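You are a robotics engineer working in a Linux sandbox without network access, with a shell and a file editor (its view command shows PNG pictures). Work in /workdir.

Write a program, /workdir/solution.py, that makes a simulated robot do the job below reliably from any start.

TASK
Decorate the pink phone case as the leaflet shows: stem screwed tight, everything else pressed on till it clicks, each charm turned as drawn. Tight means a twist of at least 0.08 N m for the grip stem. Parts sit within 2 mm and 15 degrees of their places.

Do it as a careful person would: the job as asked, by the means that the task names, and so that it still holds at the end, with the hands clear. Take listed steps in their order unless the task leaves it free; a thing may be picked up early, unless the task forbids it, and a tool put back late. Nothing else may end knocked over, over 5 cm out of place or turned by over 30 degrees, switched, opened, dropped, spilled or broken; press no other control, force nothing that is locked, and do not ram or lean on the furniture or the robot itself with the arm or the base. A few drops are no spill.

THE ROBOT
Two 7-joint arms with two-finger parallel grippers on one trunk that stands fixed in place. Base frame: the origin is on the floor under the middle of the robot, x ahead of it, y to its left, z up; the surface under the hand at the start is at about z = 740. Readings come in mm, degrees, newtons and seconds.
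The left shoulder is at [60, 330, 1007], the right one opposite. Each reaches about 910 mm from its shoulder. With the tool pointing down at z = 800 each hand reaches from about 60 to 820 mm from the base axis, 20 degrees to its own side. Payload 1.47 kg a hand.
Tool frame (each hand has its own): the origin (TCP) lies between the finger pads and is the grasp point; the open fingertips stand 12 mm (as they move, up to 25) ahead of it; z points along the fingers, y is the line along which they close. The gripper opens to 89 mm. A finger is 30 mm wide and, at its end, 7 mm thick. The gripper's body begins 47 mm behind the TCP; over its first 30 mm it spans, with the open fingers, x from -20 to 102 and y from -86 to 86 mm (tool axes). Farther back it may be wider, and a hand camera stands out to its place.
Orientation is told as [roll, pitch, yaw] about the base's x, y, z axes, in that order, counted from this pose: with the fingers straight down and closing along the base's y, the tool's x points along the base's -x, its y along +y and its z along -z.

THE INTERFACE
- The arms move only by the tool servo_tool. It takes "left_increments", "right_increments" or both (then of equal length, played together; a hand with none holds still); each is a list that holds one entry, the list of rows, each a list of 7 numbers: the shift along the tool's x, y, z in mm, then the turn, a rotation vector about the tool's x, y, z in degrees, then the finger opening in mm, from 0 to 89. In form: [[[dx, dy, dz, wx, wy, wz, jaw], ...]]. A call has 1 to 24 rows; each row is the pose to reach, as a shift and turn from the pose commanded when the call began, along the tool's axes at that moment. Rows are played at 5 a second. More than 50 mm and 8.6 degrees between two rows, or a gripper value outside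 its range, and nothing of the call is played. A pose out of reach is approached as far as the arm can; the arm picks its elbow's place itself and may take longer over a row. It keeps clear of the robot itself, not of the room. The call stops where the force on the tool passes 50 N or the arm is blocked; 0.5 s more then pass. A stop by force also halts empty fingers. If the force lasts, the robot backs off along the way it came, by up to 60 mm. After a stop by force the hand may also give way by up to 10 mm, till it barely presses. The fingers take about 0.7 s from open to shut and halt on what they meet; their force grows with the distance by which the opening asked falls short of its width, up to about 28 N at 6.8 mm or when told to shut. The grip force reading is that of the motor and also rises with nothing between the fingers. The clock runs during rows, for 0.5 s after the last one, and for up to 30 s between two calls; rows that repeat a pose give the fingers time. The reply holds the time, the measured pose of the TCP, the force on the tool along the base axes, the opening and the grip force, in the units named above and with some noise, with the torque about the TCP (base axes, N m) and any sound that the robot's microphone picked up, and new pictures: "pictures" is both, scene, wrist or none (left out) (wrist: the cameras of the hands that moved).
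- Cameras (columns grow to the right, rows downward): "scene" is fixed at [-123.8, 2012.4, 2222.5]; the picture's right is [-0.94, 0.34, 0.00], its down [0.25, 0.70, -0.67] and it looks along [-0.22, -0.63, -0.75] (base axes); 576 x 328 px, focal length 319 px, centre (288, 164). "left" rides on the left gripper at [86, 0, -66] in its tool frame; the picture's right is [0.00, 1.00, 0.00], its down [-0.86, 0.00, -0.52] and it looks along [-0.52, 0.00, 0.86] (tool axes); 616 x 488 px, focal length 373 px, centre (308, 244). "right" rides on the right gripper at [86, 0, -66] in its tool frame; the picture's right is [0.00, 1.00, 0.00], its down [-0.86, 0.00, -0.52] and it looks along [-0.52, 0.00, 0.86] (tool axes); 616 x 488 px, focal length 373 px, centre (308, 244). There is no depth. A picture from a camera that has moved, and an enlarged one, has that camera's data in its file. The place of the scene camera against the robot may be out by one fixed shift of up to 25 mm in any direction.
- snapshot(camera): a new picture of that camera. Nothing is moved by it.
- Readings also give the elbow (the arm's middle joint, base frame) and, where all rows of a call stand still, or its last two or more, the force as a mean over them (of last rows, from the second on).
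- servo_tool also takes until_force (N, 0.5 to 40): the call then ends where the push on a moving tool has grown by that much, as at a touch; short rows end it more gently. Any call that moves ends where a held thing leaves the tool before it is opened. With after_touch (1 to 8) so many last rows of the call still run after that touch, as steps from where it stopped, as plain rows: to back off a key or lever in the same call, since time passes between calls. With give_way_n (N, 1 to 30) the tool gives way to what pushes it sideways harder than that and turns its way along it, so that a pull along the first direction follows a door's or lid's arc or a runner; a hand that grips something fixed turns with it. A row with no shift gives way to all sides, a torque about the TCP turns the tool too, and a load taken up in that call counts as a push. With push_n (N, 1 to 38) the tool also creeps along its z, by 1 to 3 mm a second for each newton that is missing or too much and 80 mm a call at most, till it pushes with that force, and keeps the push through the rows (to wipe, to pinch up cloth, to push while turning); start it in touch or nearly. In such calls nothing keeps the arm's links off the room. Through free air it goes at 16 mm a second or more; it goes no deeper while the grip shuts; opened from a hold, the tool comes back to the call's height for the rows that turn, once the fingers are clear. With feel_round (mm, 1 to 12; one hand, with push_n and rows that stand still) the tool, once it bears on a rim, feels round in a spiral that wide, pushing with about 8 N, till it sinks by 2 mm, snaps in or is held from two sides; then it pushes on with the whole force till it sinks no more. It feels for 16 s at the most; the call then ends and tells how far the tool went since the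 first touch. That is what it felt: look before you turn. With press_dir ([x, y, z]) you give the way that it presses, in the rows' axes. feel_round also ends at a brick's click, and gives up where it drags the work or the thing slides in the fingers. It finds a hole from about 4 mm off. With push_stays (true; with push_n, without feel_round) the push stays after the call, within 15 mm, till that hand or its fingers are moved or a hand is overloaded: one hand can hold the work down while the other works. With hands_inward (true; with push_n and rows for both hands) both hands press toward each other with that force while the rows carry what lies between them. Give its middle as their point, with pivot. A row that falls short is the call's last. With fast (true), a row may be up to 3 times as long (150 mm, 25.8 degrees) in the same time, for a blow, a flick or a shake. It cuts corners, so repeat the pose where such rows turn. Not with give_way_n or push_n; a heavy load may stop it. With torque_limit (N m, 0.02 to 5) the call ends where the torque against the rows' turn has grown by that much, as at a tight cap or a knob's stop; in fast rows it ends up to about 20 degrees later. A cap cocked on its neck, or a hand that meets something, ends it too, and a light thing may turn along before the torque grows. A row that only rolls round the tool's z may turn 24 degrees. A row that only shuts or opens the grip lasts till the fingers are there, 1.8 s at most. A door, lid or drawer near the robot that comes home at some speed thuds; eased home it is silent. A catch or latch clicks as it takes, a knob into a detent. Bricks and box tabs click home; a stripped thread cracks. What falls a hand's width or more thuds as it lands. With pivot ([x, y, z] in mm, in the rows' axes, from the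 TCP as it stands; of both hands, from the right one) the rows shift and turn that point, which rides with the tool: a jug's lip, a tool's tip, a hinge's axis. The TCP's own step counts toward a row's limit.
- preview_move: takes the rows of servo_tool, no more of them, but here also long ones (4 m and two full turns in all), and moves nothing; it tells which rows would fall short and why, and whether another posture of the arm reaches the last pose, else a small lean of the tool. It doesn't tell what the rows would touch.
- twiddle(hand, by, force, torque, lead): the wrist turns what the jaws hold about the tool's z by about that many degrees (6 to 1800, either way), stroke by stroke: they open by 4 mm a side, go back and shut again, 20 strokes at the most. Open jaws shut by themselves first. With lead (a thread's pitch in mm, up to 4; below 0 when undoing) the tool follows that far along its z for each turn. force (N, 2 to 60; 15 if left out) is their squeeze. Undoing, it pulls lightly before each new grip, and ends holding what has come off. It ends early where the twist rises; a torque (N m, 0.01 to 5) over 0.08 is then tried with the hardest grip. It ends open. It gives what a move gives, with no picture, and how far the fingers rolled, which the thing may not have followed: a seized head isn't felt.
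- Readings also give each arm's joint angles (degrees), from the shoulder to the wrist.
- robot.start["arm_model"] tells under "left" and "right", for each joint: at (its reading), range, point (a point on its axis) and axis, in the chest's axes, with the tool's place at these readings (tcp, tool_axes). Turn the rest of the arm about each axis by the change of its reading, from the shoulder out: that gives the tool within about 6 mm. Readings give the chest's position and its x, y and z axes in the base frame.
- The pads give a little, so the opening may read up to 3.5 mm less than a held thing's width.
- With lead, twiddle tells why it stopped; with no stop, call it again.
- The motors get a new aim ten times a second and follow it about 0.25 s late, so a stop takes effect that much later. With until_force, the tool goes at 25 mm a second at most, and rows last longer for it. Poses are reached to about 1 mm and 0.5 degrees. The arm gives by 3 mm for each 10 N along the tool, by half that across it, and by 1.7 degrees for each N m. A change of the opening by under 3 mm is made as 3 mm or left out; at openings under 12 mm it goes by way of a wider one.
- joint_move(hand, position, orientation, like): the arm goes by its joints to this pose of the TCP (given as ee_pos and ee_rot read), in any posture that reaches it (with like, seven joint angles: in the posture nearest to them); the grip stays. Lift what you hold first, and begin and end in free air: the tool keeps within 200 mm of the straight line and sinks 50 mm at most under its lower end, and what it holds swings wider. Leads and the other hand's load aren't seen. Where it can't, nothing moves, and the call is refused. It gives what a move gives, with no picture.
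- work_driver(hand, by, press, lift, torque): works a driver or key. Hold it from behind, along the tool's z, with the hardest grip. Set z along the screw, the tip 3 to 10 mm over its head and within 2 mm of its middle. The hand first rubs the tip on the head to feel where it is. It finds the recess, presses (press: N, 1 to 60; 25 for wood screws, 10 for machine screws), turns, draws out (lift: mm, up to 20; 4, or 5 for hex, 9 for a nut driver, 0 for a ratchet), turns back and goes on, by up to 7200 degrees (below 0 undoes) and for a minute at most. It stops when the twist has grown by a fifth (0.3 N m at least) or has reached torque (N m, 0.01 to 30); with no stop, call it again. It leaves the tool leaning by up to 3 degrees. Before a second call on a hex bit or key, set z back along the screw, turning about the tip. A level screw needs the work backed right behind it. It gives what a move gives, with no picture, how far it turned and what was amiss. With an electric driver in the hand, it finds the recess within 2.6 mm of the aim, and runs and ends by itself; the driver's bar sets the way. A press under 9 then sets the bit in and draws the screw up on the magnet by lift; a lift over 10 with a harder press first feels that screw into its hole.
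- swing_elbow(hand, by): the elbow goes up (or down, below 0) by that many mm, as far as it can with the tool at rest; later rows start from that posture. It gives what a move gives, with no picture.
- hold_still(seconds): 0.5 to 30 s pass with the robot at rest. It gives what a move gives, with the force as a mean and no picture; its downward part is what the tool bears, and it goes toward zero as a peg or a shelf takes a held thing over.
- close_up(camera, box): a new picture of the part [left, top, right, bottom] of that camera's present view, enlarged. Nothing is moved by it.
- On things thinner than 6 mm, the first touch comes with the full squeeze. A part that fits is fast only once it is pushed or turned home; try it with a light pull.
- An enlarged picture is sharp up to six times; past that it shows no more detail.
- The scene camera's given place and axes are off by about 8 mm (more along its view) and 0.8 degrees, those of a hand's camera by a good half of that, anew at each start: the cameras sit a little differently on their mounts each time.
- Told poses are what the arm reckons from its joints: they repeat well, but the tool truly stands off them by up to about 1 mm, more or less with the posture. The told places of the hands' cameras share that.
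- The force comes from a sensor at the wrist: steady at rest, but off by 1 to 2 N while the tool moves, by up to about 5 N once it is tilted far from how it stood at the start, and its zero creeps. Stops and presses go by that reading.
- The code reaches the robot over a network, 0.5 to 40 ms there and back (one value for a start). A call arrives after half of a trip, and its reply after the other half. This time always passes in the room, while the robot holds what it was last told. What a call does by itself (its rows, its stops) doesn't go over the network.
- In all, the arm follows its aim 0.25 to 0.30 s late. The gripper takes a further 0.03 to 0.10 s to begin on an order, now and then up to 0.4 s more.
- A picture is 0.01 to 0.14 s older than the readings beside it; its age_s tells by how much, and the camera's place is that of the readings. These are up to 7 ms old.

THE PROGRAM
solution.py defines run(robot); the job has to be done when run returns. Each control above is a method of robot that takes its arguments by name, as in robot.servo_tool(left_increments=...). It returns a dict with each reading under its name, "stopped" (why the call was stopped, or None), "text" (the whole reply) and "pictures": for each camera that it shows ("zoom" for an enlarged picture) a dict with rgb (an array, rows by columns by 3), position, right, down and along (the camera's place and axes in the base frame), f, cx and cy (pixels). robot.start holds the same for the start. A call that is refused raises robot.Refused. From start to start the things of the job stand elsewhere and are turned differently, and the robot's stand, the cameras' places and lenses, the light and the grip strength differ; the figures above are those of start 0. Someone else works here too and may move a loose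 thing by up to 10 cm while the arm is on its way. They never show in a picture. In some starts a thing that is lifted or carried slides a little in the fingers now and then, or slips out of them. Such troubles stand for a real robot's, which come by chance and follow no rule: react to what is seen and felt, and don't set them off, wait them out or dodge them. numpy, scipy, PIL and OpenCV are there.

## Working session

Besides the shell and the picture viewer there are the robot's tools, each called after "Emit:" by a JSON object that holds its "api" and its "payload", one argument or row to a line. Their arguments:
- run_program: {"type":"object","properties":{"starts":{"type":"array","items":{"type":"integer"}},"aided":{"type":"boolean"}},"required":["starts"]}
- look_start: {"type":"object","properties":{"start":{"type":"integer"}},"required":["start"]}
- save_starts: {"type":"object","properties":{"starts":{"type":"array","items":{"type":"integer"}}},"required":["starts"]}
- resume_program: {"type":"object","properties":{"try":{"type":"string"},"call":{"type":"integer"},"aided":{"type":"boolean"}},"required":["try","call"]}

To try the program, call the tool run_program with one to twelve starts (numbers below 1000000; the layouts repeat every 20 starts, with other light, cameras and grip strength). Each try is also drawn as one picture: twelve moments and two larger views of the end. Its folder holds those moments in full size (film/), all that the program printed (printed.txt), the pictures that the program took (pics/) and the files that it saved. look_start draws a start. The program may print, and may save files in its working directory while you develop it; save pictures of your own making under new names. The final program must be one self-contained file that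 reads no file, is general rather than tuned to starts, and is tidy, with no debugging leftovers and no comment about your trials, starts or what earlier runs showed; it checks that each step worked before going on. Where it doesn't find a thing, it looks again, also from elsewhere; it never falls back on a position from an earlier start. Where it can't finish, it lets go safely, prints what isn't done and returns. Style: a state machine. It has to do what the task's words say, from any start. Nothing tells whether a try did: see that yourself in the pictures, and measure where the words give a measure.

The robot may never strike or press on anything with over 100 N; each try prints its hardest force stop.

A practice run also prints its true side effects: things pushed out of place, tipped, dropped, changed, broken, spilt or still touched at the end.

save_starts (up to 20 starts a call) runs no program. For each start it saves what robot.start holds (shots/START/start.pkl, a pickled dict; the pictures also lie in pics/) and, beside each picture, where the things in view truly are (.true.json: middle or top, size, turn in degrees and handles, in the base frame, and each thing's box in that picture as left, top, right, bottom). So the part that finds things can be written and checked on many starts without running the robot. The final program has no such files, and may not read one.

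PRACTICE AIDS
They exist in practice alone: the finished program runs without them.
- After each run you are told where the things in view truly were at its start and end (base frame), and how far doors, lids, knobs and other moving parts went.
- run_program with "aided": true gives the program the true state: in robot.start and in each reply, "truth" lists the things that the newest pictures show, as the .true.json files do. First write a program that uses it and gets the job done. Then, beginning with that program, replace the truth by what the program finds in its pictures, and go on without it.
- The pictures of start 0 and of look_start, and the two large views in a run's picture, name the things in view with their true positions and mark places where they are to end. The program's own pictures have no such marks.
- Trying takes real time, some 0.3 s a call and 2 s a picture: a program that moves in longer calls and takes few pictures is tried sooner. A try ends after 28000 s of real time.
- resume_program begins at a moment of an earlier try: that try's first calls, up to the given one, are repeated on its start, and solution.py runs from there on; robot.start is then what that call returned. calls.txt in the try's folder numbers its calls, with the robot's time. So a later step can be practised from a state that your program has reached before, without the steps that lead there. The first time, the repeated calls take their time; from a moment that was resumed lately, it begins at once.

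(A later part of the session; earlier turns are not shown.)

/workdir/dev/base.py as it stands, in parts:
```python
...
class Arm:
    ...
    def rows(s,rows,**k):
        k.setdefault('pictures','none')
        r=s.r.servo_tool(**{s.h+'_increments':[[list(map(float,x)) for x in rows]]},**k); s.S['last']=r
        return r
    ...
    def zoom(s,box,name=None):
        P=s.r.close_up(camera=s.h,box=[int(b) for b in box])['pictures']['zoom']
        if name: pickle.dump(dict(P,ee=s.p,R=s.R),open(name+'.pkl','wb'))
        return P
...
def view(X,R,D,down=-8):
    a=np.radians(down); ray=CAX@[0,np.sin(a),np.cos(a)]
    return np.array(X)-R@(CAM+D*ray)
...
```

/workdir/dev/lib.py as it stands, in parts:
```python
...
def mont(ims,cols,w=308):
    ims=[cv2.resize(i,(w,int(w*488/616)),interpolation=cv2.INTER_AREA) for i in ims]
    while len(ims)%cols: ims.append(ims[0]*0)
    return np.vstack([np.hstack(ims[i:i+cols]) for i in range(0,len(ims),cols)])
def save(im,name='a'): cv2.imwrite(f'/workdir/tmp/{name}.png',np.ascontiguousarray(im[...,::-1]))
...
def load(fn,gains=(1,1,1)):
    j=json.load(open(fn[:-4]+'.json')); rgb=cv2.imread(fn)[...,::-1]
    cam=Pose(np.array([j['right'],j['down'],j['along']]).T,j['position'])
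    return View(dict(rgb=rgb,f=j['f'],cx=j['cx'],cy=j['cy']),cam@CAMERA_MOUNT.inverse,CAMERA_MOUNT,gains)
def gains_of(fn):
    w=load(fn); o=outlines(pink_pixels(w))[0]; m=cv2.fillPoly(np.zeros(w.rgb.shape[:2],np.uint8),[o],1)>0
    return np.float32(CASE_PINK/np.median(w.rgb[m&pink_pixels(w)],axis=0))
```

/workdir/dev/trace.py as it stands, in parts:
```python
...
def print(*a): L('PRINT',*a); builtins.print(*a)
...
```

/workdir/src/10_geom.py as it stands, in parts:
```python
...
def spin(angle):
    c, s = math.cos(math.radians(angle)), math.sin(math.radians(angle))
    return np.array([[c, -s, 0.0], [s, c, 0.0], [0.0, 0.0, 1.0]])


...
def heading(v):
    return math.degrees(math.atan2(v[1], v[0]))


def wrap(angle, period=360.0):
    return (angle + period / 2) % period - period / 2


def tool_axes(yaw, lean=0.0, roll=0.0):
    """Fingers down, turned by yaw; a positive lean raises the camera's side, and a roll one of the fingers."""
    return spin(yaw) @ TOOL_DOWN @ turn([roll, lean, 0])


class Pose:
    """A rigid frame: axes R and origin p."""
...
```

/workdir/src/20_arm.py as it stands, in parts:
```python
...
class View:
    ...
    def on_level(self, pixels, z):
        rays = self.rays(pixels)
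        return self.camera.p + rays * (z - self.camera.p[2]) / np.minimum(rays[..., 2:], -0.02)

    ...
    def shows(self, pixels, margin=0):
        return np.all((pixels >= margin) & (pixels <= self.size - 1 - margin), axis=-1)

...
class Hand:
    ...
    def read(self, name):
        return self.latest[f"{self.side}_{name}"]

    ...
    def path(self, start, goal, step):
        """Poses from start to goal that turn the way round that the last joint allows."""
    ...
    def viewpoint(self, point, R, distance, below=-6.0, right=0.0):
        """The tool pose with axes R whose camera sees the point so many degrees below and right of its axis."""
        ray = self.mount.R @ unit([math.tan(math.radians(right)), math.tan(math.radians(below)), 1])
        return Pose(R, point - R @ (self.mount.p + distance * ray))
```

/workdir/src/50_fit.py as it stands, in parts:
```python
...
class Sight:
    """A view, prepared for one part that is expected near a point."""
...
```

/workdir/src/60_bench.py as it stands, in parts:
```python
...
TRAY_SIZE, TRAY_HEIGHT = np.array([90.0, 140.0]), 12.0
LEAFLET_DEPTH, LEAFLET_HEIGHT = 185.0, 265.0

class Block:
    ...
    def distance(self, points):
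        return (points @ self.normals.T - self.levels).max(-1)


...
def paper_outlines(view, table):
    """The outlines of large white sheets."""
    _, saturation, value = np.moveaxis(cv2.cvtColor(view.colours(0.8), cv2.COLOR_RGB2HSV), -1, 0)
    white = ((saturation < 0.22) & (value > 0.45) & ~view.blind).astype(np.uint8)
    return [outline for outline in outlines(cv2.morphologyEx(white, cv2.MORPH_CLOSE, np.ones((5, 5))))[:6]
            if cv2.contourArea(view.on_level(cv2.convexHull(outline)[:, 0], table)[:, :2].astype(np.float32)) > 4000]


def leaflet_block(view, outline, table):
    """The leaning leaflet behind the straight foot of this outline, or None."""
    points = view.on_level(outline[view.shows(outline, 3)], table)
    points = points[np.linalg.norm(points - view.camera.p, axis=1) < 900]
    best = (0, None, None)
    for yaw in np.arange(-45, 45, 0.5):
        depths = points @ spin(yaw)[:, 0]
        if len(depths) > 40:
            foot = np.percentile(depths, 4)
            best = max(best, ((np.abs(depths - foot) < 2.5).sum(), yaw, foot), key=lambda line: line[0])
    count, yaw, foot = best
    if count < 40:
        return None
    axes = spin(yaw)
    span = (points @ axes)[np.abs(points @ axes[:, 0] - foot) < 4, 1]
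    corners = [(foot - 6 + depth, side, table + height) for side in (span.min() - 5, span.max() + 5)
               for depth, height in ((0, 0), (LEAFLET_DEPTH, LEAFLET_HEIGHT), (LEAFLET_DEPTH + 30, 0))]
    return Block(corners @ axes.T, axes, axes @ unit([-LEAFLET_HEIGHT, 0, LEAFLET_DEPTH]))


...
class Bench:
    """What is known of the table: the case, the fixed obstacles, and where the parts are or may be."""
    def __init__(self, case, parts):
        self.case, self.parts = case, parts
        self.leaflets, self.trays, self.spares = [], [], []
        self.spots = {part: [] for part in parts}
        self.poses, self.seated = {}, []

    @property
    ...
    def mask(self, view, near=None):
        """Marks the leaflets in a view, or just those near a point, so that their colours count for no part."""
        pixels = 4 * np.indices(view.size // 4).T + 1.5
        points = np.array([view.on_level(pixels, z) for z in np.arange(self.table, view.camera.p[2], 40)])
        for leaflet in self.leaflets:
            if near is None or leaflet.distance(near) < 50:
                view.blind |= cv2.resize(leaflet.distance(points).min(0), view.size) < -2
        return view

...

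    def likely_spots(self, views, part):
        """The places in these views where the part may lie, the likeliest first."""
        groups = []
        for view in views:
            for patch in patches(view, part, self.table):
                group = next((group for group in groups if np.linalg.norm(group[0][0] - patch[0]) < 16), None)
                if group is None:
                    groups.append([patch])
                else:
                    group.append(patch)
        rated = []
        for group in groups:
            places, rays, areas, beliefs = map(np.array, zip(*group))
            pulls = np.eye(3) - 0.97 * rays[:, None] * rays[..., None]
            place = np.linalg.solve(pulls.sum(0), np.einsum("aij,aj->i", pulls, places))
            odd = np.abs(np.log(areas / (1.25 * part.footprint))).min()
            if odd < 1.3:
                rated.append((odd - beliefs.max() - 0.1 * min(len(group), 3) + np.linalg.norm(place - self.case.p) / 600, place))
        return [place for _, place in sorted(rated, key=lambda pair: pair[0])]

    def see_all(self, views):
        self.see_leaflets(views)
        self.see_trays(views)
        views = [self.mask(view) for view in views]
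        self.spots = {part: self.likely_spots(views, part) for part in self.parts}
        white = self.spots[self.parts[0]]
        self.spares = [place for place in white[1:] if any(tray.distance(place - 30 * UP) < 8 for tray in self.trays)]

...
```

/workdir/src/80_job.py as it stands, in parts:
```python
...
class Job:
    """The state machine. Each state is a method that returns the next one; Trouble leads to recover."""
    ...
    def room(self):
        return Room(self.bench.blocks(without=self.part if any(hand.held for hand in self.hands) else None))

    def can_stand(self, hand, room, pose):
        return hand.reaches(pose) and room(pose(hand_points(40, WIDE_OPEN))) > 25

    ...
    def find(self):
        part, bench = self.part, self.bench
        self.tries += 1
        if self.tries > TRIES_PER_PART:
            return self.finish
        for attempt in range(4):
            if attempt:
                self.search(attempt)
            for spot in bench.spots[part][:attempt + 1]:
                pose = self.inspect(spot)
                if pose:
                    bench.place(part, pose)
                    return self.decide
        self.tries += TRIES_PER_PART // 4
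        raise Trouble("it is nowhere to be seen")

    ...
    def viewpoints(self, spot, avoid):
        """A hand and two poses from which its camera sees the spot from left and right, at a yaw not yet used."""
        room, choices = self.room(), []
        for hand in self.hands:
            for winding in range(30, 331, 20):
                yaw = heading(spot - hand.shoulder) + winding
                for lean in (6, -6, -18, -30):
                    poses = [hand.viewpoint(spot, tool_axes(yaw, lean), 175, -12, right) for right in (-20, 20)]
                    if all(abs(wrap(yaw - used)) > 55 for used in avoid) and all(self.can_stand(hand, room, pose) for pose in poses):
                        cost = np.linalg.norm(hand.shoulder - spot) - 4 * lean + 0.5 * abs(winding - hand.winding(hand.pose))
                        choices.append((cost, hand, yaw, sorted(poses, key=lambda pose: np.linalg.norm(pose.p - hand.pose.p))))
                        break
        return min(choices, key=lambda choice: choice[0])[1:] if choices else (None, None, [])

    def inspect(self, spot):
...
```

View /workdir/tmp/a.png

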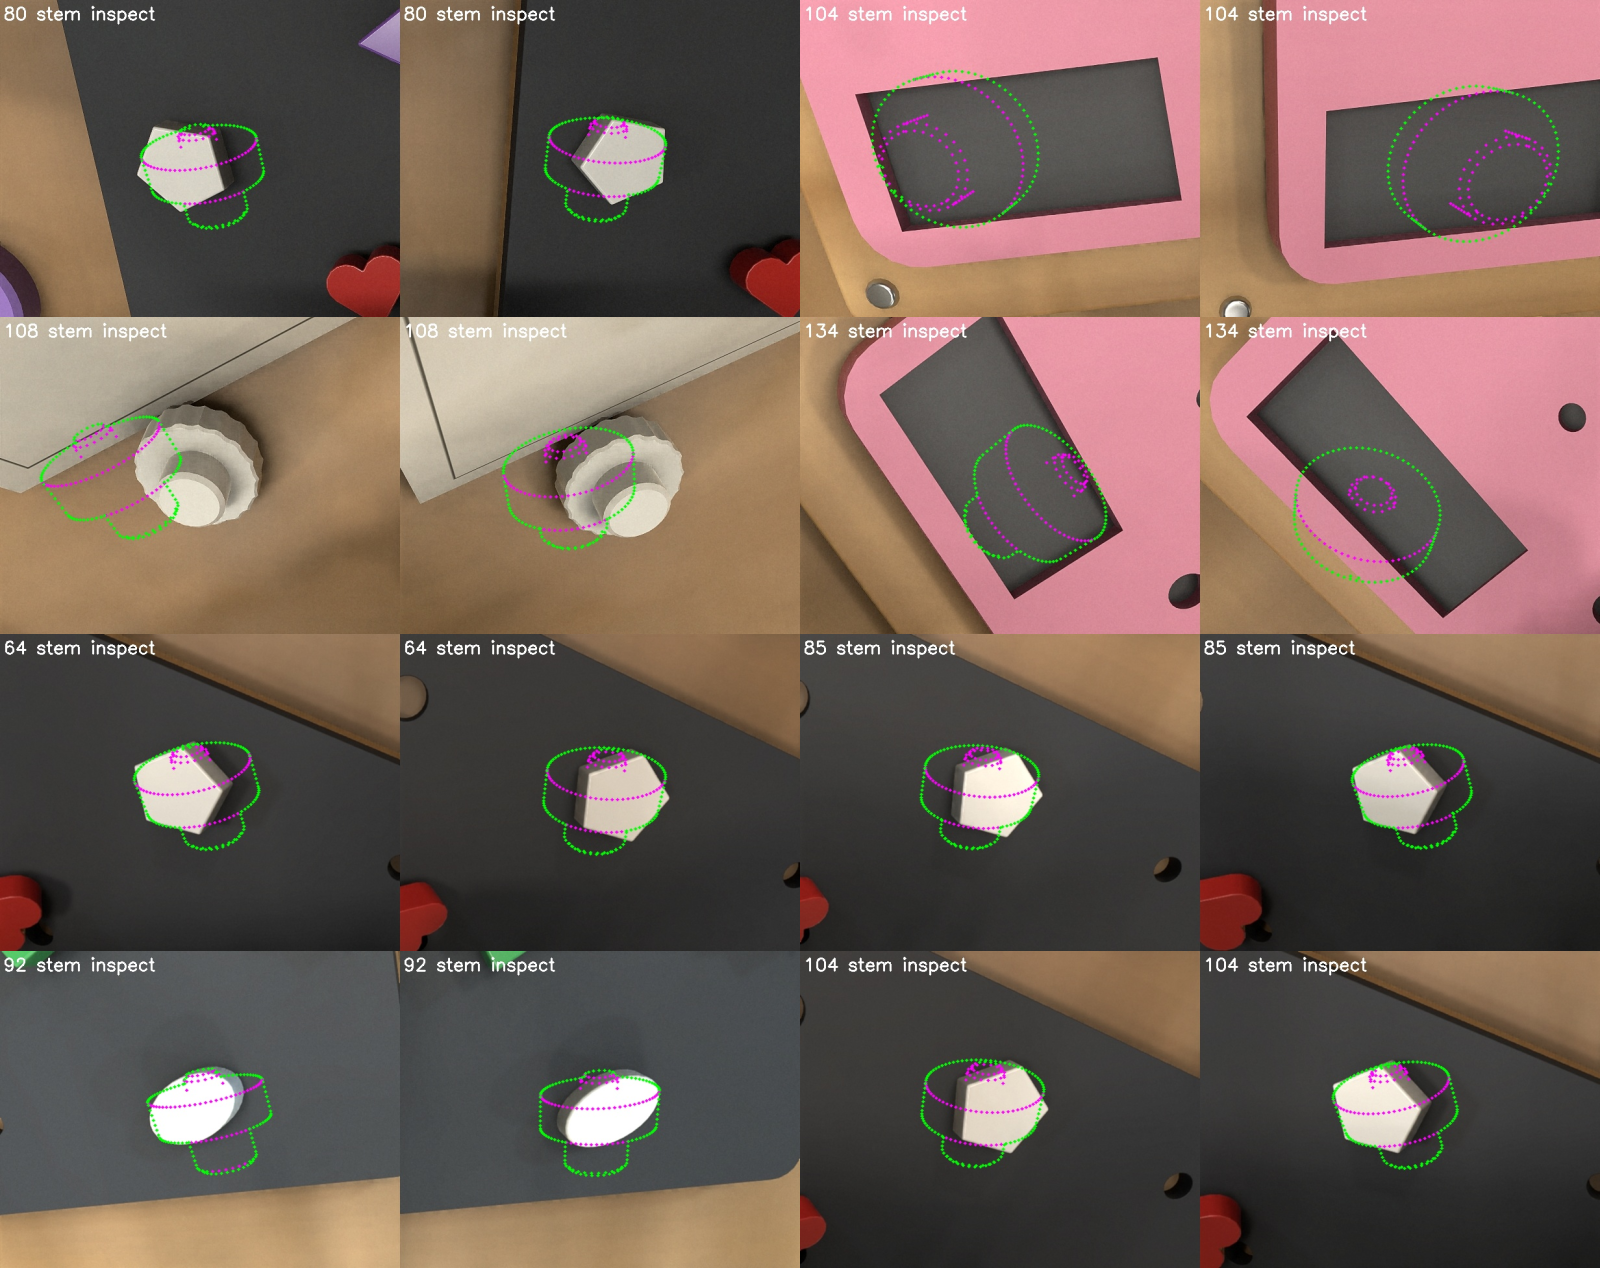

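```bash
cd /workdir && cat > tmp/srch2.py <<'E'
exec(open('/workdir/dev/lib.py').read())
class Rb:
    start=pickle.load(open('/workdir/shots/0/start.pkl','rb')); Refused=ValueError
ims=[]
for s,t,c in ((85,(653,167,751),(488,70)),(99,(823,-18,751),(638,70))):
    d='runs/044_start%d/pics/'%s; fs=sorted(glob.glob(d+'*[tf].png')); G={k:gains_of([f for f in fs if k in f][4]) for k in('left','right')}; n=0
    ld=lambda f: load(f,G['right' if 'right' in f else 'left'])
    J=Job(Rb); B=J.bench=Bench(Pose(spin(-90),[*c,769]),J.parts); B.see_all([ld(f) for f in fs if 0<int(os.path.basename(f)[:3])<10]); part=J.part=J.parts[0]
    print([round(float(l.distance(np.array(t,float))),1) for l in B.leaflets])
    h,yaw,poses=J.viewpoints(np.array(t,float)-[8,0,0],[]); print('viewpoints',h and h.side,yaw,[p.p for p in poses])
    W=[B.mask(ld(f)) for f in fs if 'scene' not in f and int(os.path.basename(f)[:3])>56]
    print([p.round() for p in B.likely_spots(W[:2],part)]); print([p.round() for p in B.likely_spots(W[2:8],part)])
    for f in sorted(glob.glob(d+'*zoom.png')):
        v=ld(f); p=v.on_level(v.size/2,752)
        if np.linalg.norm(p-t)<40 and n<4:
            n+=1; S=Sight(B.mask(v,p),part,p); e=cv2.cvtColor(np.uint8(127+127*S.evidence),cv2.COLOR_GRAY2RGB); e[S.blob[:,1],S.blob[:,0],0]=0; ims+=[v.rgb,e]; print(f)
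save(mont(ims,4,340))
E
python3 tmp/srch2.py
```

```text
[23.6, 57.1, 22.7, 23.8, 19.5]
viewpoints left 154.43043621281433 [array([582.11, 132.02, 836.8 ]), array([632.77, 237.92, 836.8 ])]
[array([657., 174., 751.]), array([506., -78., 752.]), array([967., 308., 752.]), array([476., 279., 752.]), array([793., 670., 752.]), array([686., 631., 752.]), array([651., 598., 752.])]
[array([658., 176., 747.]), array([551., 101., 752.]), array([221., 280., 752.]), array([504., -73., 761.]), array([955., 318., 752.]), array([ 755., -248.,  752.]), array([477., 276., 758.]), array([ 702., -218.,  752.]), array([687., 621., 752.]), array([218., 483., 752.]), array([166., 478., 752.]), array([217., 429., 752.]), array([851., 280., 752.]), array([818., 674., 752.]), array([1052.,  360.,  752.]), array([595., 640., 752.])]
runs/044_start85/pics/077_zoom.png
runs/044_start85/pics/079_zoom.png
runs/044_start85/pics/088_zoom.png
runs/044_start85/pics/090_zoom.png
[12.1, 16.0, 11.0, 18.2]
viewpoints None None []
[array([ 866., -126.,  754.]), array([818., -13., 749.]), array([651., -78., 752.]), array([ 958., -147.,  752.]), array([1103., -410.,  752.])]
[array([813., -17., 754.]), array([645., -79., 762.]), array([618., 268., 759.]), array([770., 578., 759.]), array([845., 637., 752.]), array([ 360., -156.,  752.]), array([351.,   5., 752.]), array([723., 636., 752.]), array([ 869., -127.,  752.]), array([645., 226., 752.]), array([696.,  92., 743.]), array([ 314., -355.,  752.]), array([ 289., -399.,  752.]), array([720., 719., 752.]), array([ 369., -218.,  752.]), array([755., 833., 752.]), array([989., 663., 752.]), array([755., 868., 752.])]
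```

View /workdir/tmp/a.png

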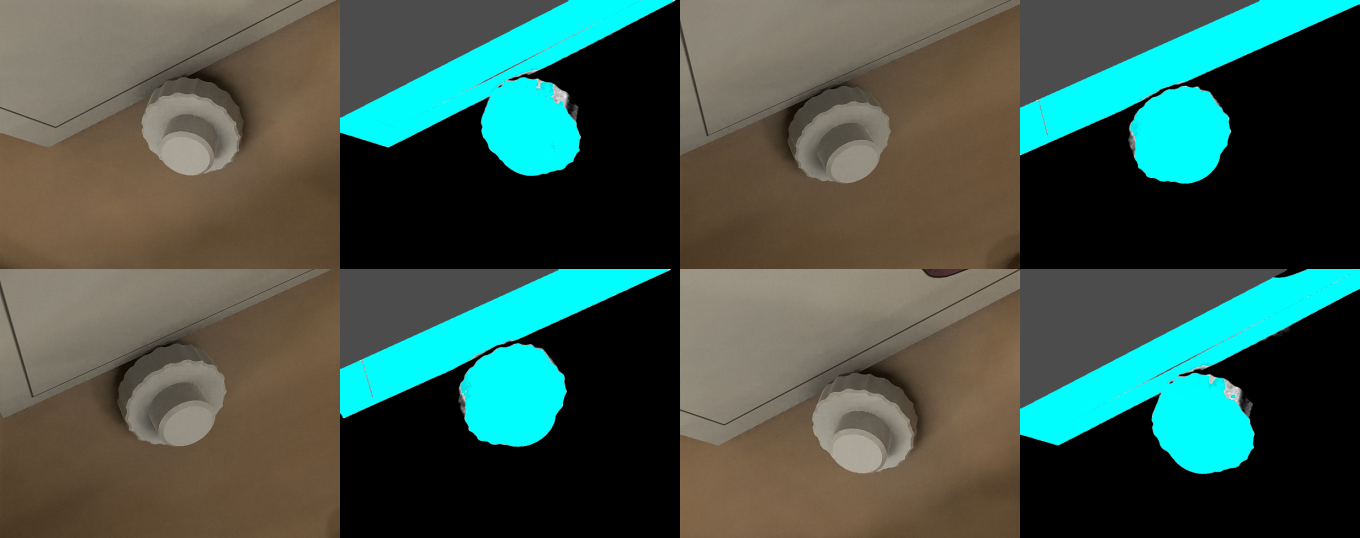

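```bash
cd /workdir && python3 - <<'E'
import json,glob
for s in (0,5,16,19):
    for f in glob.glob(f'shots/{s}/**/*.true.json',recursive=True):
        t=json.load(open(f)); t=t['things'] if isinstance(t,dict) else t
        l=[x for x in t if x['name']=='leaflet']
        if l: print(s,l[0]); break
E
cat > tmp/foot_t.py <<'E'
exec(open('/workdir/dev/lib.py').read())
for s,c in ((85,(488,70)),(96,(588,20)),(99,(638,70))):
    d='runs/044_start%d/pics/'%s; fs=sorted(glob.glob(d+'*[tf].png')); G={k:gains_of([f for f in fs if k in f][4]) for k in('left','right')}; rows=[]
    for f in fs:
        if 'scene' in f: continue
        v=load(f,G['right' if 'right' in f else 'left'])
        for o in paper_outlines(v,740):
            b=leaflet_block(v,o,740)
            if b and b.distance(np.array([c[0]+270,c[1],745.]))<0 and abs(heading(b.normals[0]))<15:
                n=b.normals[0]; x=(-b.levels[6]+6-n[1]*c[1])/n[0]; rows.append(((x-v.camera.p[0])/(v.camera.p[2]-740),x,heading(n),'l' in f[-8:-7]))
    r=np.array(sorted(rows)); print(s,np.polyfit(r[:,0],r[:,1],1)); print(r[::max(1,len(r)//12)].T)
E
python3 tmp/foot_t.py
```

```text
5 {'name': 'leaflet', 'centre': [760.0, -3.0, 873.0], 'size': [420.0, 193.0, 265.0], 'yaw': -91.0, 'tilt': 0, 'foot_top_z': [740.0, 1005.0], 'box': [23, 26, 87, 99]}
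85 [  7.17 666.91]
[[  0.19   0.23   0.27   0.29   0.48   0.5    0.77   0.84   0.88   0.92   0.93   1.  ]
 [662.81 671.38 669.23 670.76 673.13 673.5  679.11 666.61 661.48 677.19 674.89 679.23]
 [ -0.5    0.    11.5   -0.5   -0.5   -0.5    0.     0.     4.    -2.5   -1.    -0.5 ]
 [  1.     1.     1.     0.     1.     1.     1.     1.     1.     0.     0.     1.  ]]
96 [  3.15 781.57]
[[  0.81   0.82   0.85   1.     1.04   1.06   1.2    1.2    1.22   1.26   1.26   1.7    1.75   1.83   1.85   2.07]
 [786.21 786.54 786.54 788.24 776.83 784.22 777.63 786.54 774.92 790.07 788.25 793.27 795.12 796.28 780.13 780.17]
 [ -6.    -6.5   -6.    -4.5   -5.5   -5.    -6.5   -5.    -6.5   -5.    -5.    -5.5   -6.    -6.    -6.    -6.  ]
 [  1.     1.     1.     1.     0.     1.     0.     1.     0.     1.     1.     1.     1.     1.     0.     0.  ]]
99 [  4.19 839.45]
[[  0.67   0.67   0.75   0.81   0.89   0.89   0.95   0.97   1.     1.19   1.27   1.36   1.4 ]
 [842.92 842.66 842.29 846.19 847.99 849.06 830.13 846.55 845.55 840.93 848.8  846.95 847.05]
 [ -4.    -4.    -3.5   -4.    -4.    -3.5   -8.    -3.5   -4.    -4.    -3.5   -4.    -4.  ]
 [  1.     1.     1.     0.     1.     1.     1.     0.     0.     1.     0.     0.     0.  ]]
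```

```bash
cd /workdir && python3 - <<'E'
def sub(fn,a,b):
    s=open(fn).read(); assert s.count(a)==1,(fn,a,s.count(a)); open(fn,'w').write(s.replace(a,b))
f='src/60_bench.py'
sub(f,"LEAFLET_DEPTH, LEAFLET_HEIGHT = 185.0, 265.0","LEAFLET_DEPTH, LEAFLET_HEIGHT, LEAFLET_EDGE_HEIGHT = 185.0, 265.0, 5.0")
sub(f,"points = view.on_level(outline[view.shows(outline, 3)], table)","points = view.on_level(outline[view.shows(outline, 3)], table + LEAFLET_EDGE_HEIGHT)")
sub(f,"np.arange(self.table, view.camera.p[2], 40)","np.arange(self.table + LEAFLET_EDGE_HEIGHT, view.camera.p[2], 40)")
sub(f,"        self.poses, self.seated = {}, []\n","        self.misses = {part: [] for part in parts}\n        self.poses, self.seated = {}, []\n")
sub(f,'''    def likely_spots(self, views, part):''','''    def missed(self, part, spot):
        """How often a close look at this spot has not shown the part."""
        return sum(np.linalg.norm(spot - miss) < 20 for miss in self.misses[part])

    def likely_spots(self, views, part):''')
sub(f,'''                rated.append((odd - beliefs.max() - 0.1 * min(len(group), 3) + np.linalg.norm(place - self.case.p) / 600, place))''',
'''                doubt = odd + 0.4 * self.missed(part, place) + np.linalg.norm(place - self.case.p) / 600
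                rated.append((doubt - beliefs.max() - 0.1 * min(len(group), 3), place))''')
f='src/80_job.py'
sub(f,'''                    return self.decide
''','''                    return self.decide
                bench.misses[part].append(spot)
''')
sub(f,'''        room, choices = self.room(), []
        for hand in self.hands:
            for winding in range(30, 331, 20):
                yaw = heading(spot - hand.shoulder) + winding
                for lean in (6, -6, -18, -30):
                    poses = [hand.viewpoint(spot, tool_axes(yaw, lean), 175, -12, right) for right in (-20, 20)]
                    if all(abs(wrap(yaw - used)) > 55 for used in avoid) and all(self.can_stand(hand, room, pose) for pose in poses):
                        cost = np.linalg.norm(hand.shoulder - spot) - 4 * lean + 0.5 * abs(winding - hand.winding(hand.pose))
''','''        room, choices = self.room(), []
        for hand in self.hands:
            favoured = (hand.winding(hand.pose) + 110 * self.bench.missed(self.part, spot)) % 360
            for winding in range(30, 331, 20):
                yaw = heading(spot - hand.shoulder) + winding
                if any(abs(wrap(yaw - used)) < 55 for used in avoid):
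                    continue
                for lean, distance in ((6, 175), (-6, 175), (-18, 175), (-30, 175), (-18, 240), (-30, 240)):
                    poses = [hand.viewpoint(spot, tool_axes(yaw, lean), distance, -12, right) for right in (-20, 20)]
                    if all(self.can_stand(hand, room, pose) for pose in poses):
                        cost = np.linalg.norm(hand.shoulder - spot) + distance - 4 * lean + 0.5 * abs(winding - favoured)
''')
E
python3 tmp/srch2.py; cat > tmp/vp.py <<'E'
exec(open('/workdir/tmp/srch2.py').read().split('ims=[]')[0])
d='runs/044_start99/pics/'; fs=sorted(glob.glob(d+'*[tf].png')); G={k:gains_of([f for f in fs if k in f][4]) for k in('left','right')}
ld=lambda f: load(f,G['right' if 'right' in f else 'left'])
J=Job(Rb); B=J.bench=Bench(Pose(spin(-90),[638,70,769]),J.parts); B.see_all([ld(f) for f in fs if 0<int(os.path.basename(f)[:3])<10]); part=J.part=J.parts[0]
for x in (780,800,820,835,870):
    print(x,''.join((lambda h:h.side[0] if h else '.')(J.viewpoints(np.array([x,y,752.]),[])[0]) for y in range(-400,500,30)))
E
python3 tmp/vp.py
```

```text
[19.5, 58.7, 18.4, 20.5, 16.2]
viewpoints left 154.43043621281433 [array([582.11, 132.02, 836.8 ]), array([632.77, 237.92, 836.8 ])]
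[array([658., 174., 752.]), array([506., -78., 752.]), array([970., 306., 752.]), array([860., 272., 752.]), array([476., 279., 752.]), array([793., 670., 752.]), array([686., 631., 752.]), array([651., 598., 752.])]
[array([658., 176., 748.]), array([551., 101., 752.]), array([ 733., -235.,  752.]), array([221., 280., 752.]), array([504., -73., 761.]), array([853., 278., 752.]), array([477., 276., 758.]), array([687., 621., 752.]), array([218., 483., 752.]), array([959., 317., 752.]), array([1048.,  357.,  752.]), array([166., 478., 752.]), array([217., 429., 752.]), array([818., 674., 752.]), array([774., 250., 752.]), array([595., 640., 752.])]
runs/044_start85/pics/077_zoom.png
runs/044_start85/pics/079_zoom.png
runs/044_start85/pics/088_zoom.png
runs/044_start85/pics/090_zoom.png
[6.4, 10.5, 6.1, 13.4]
viewpoints None None []
[array([ 869., -127.,  755.]), array([818., -13., 749.]), array([651., -78., 752.]), array([ 963., -148.,  752.]), array([1103., -409.,  752.])]
[array([813., -17., 754.]), array([645., -79., 762.]), array([618., 268., 759.]), array([968., 338., 752.]), array([893., 304., 752.]), array([770., 578., 759.]), array([845., 637., 752.]), array([ 360., -156.,  752.]), array([351.,   5., 752.]), array([723., 636., 752.]), array([ 873., -128.,  752.]), array([645., 226., 752.]), array([696.,  92., 743.]), array([ 314., -355.,  752.]), array([ 289., -399.,  752.]), array([720., 719., 752.]), array([ 369., -218.,  752.]), array([755., 833., 752.]), array([989., 663., 752.]), array([755., 868., 752.])]
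780 rrrrrrrrrrrrrrllllllllllllllll
800 rrrrrrrrrrrrrrllllllllllllllll
820 rrrrrrrrrrrr...lllllllllllllll
835 rrrrrrrrrrr......lllllllllllll
870 ..rr....................ll....
```

View /workdir/tmp/a.png

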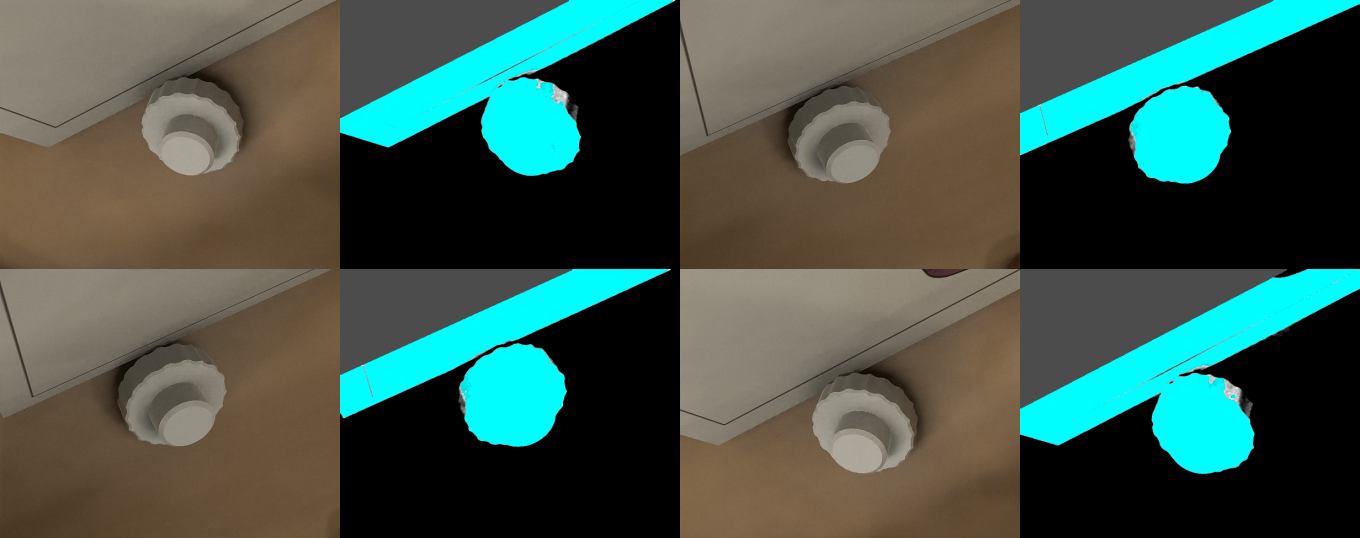

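```bash
cd /workdir; ls; wc -l src/*; cat build.sh
```

```text
__pycache__
bak
build.sh
dev
pics
runs
shots
solution.py
src
start0
tmp
   10 src/00_head.py
   75 src/10_geom.py
  250 src/20_arm.py
  104 src/30_case.py
  125 src/40_parts.py
  217 src/50_fit.py
  200 src/60_bench.py
  166 src/70_plan.py
  547 src/80_job.py
 1694 total
#!/bin/bash
cd /workdir; cat src/*.py "$@" > solution.py; python -m py_compile solution.py && wc -l solution.py
```

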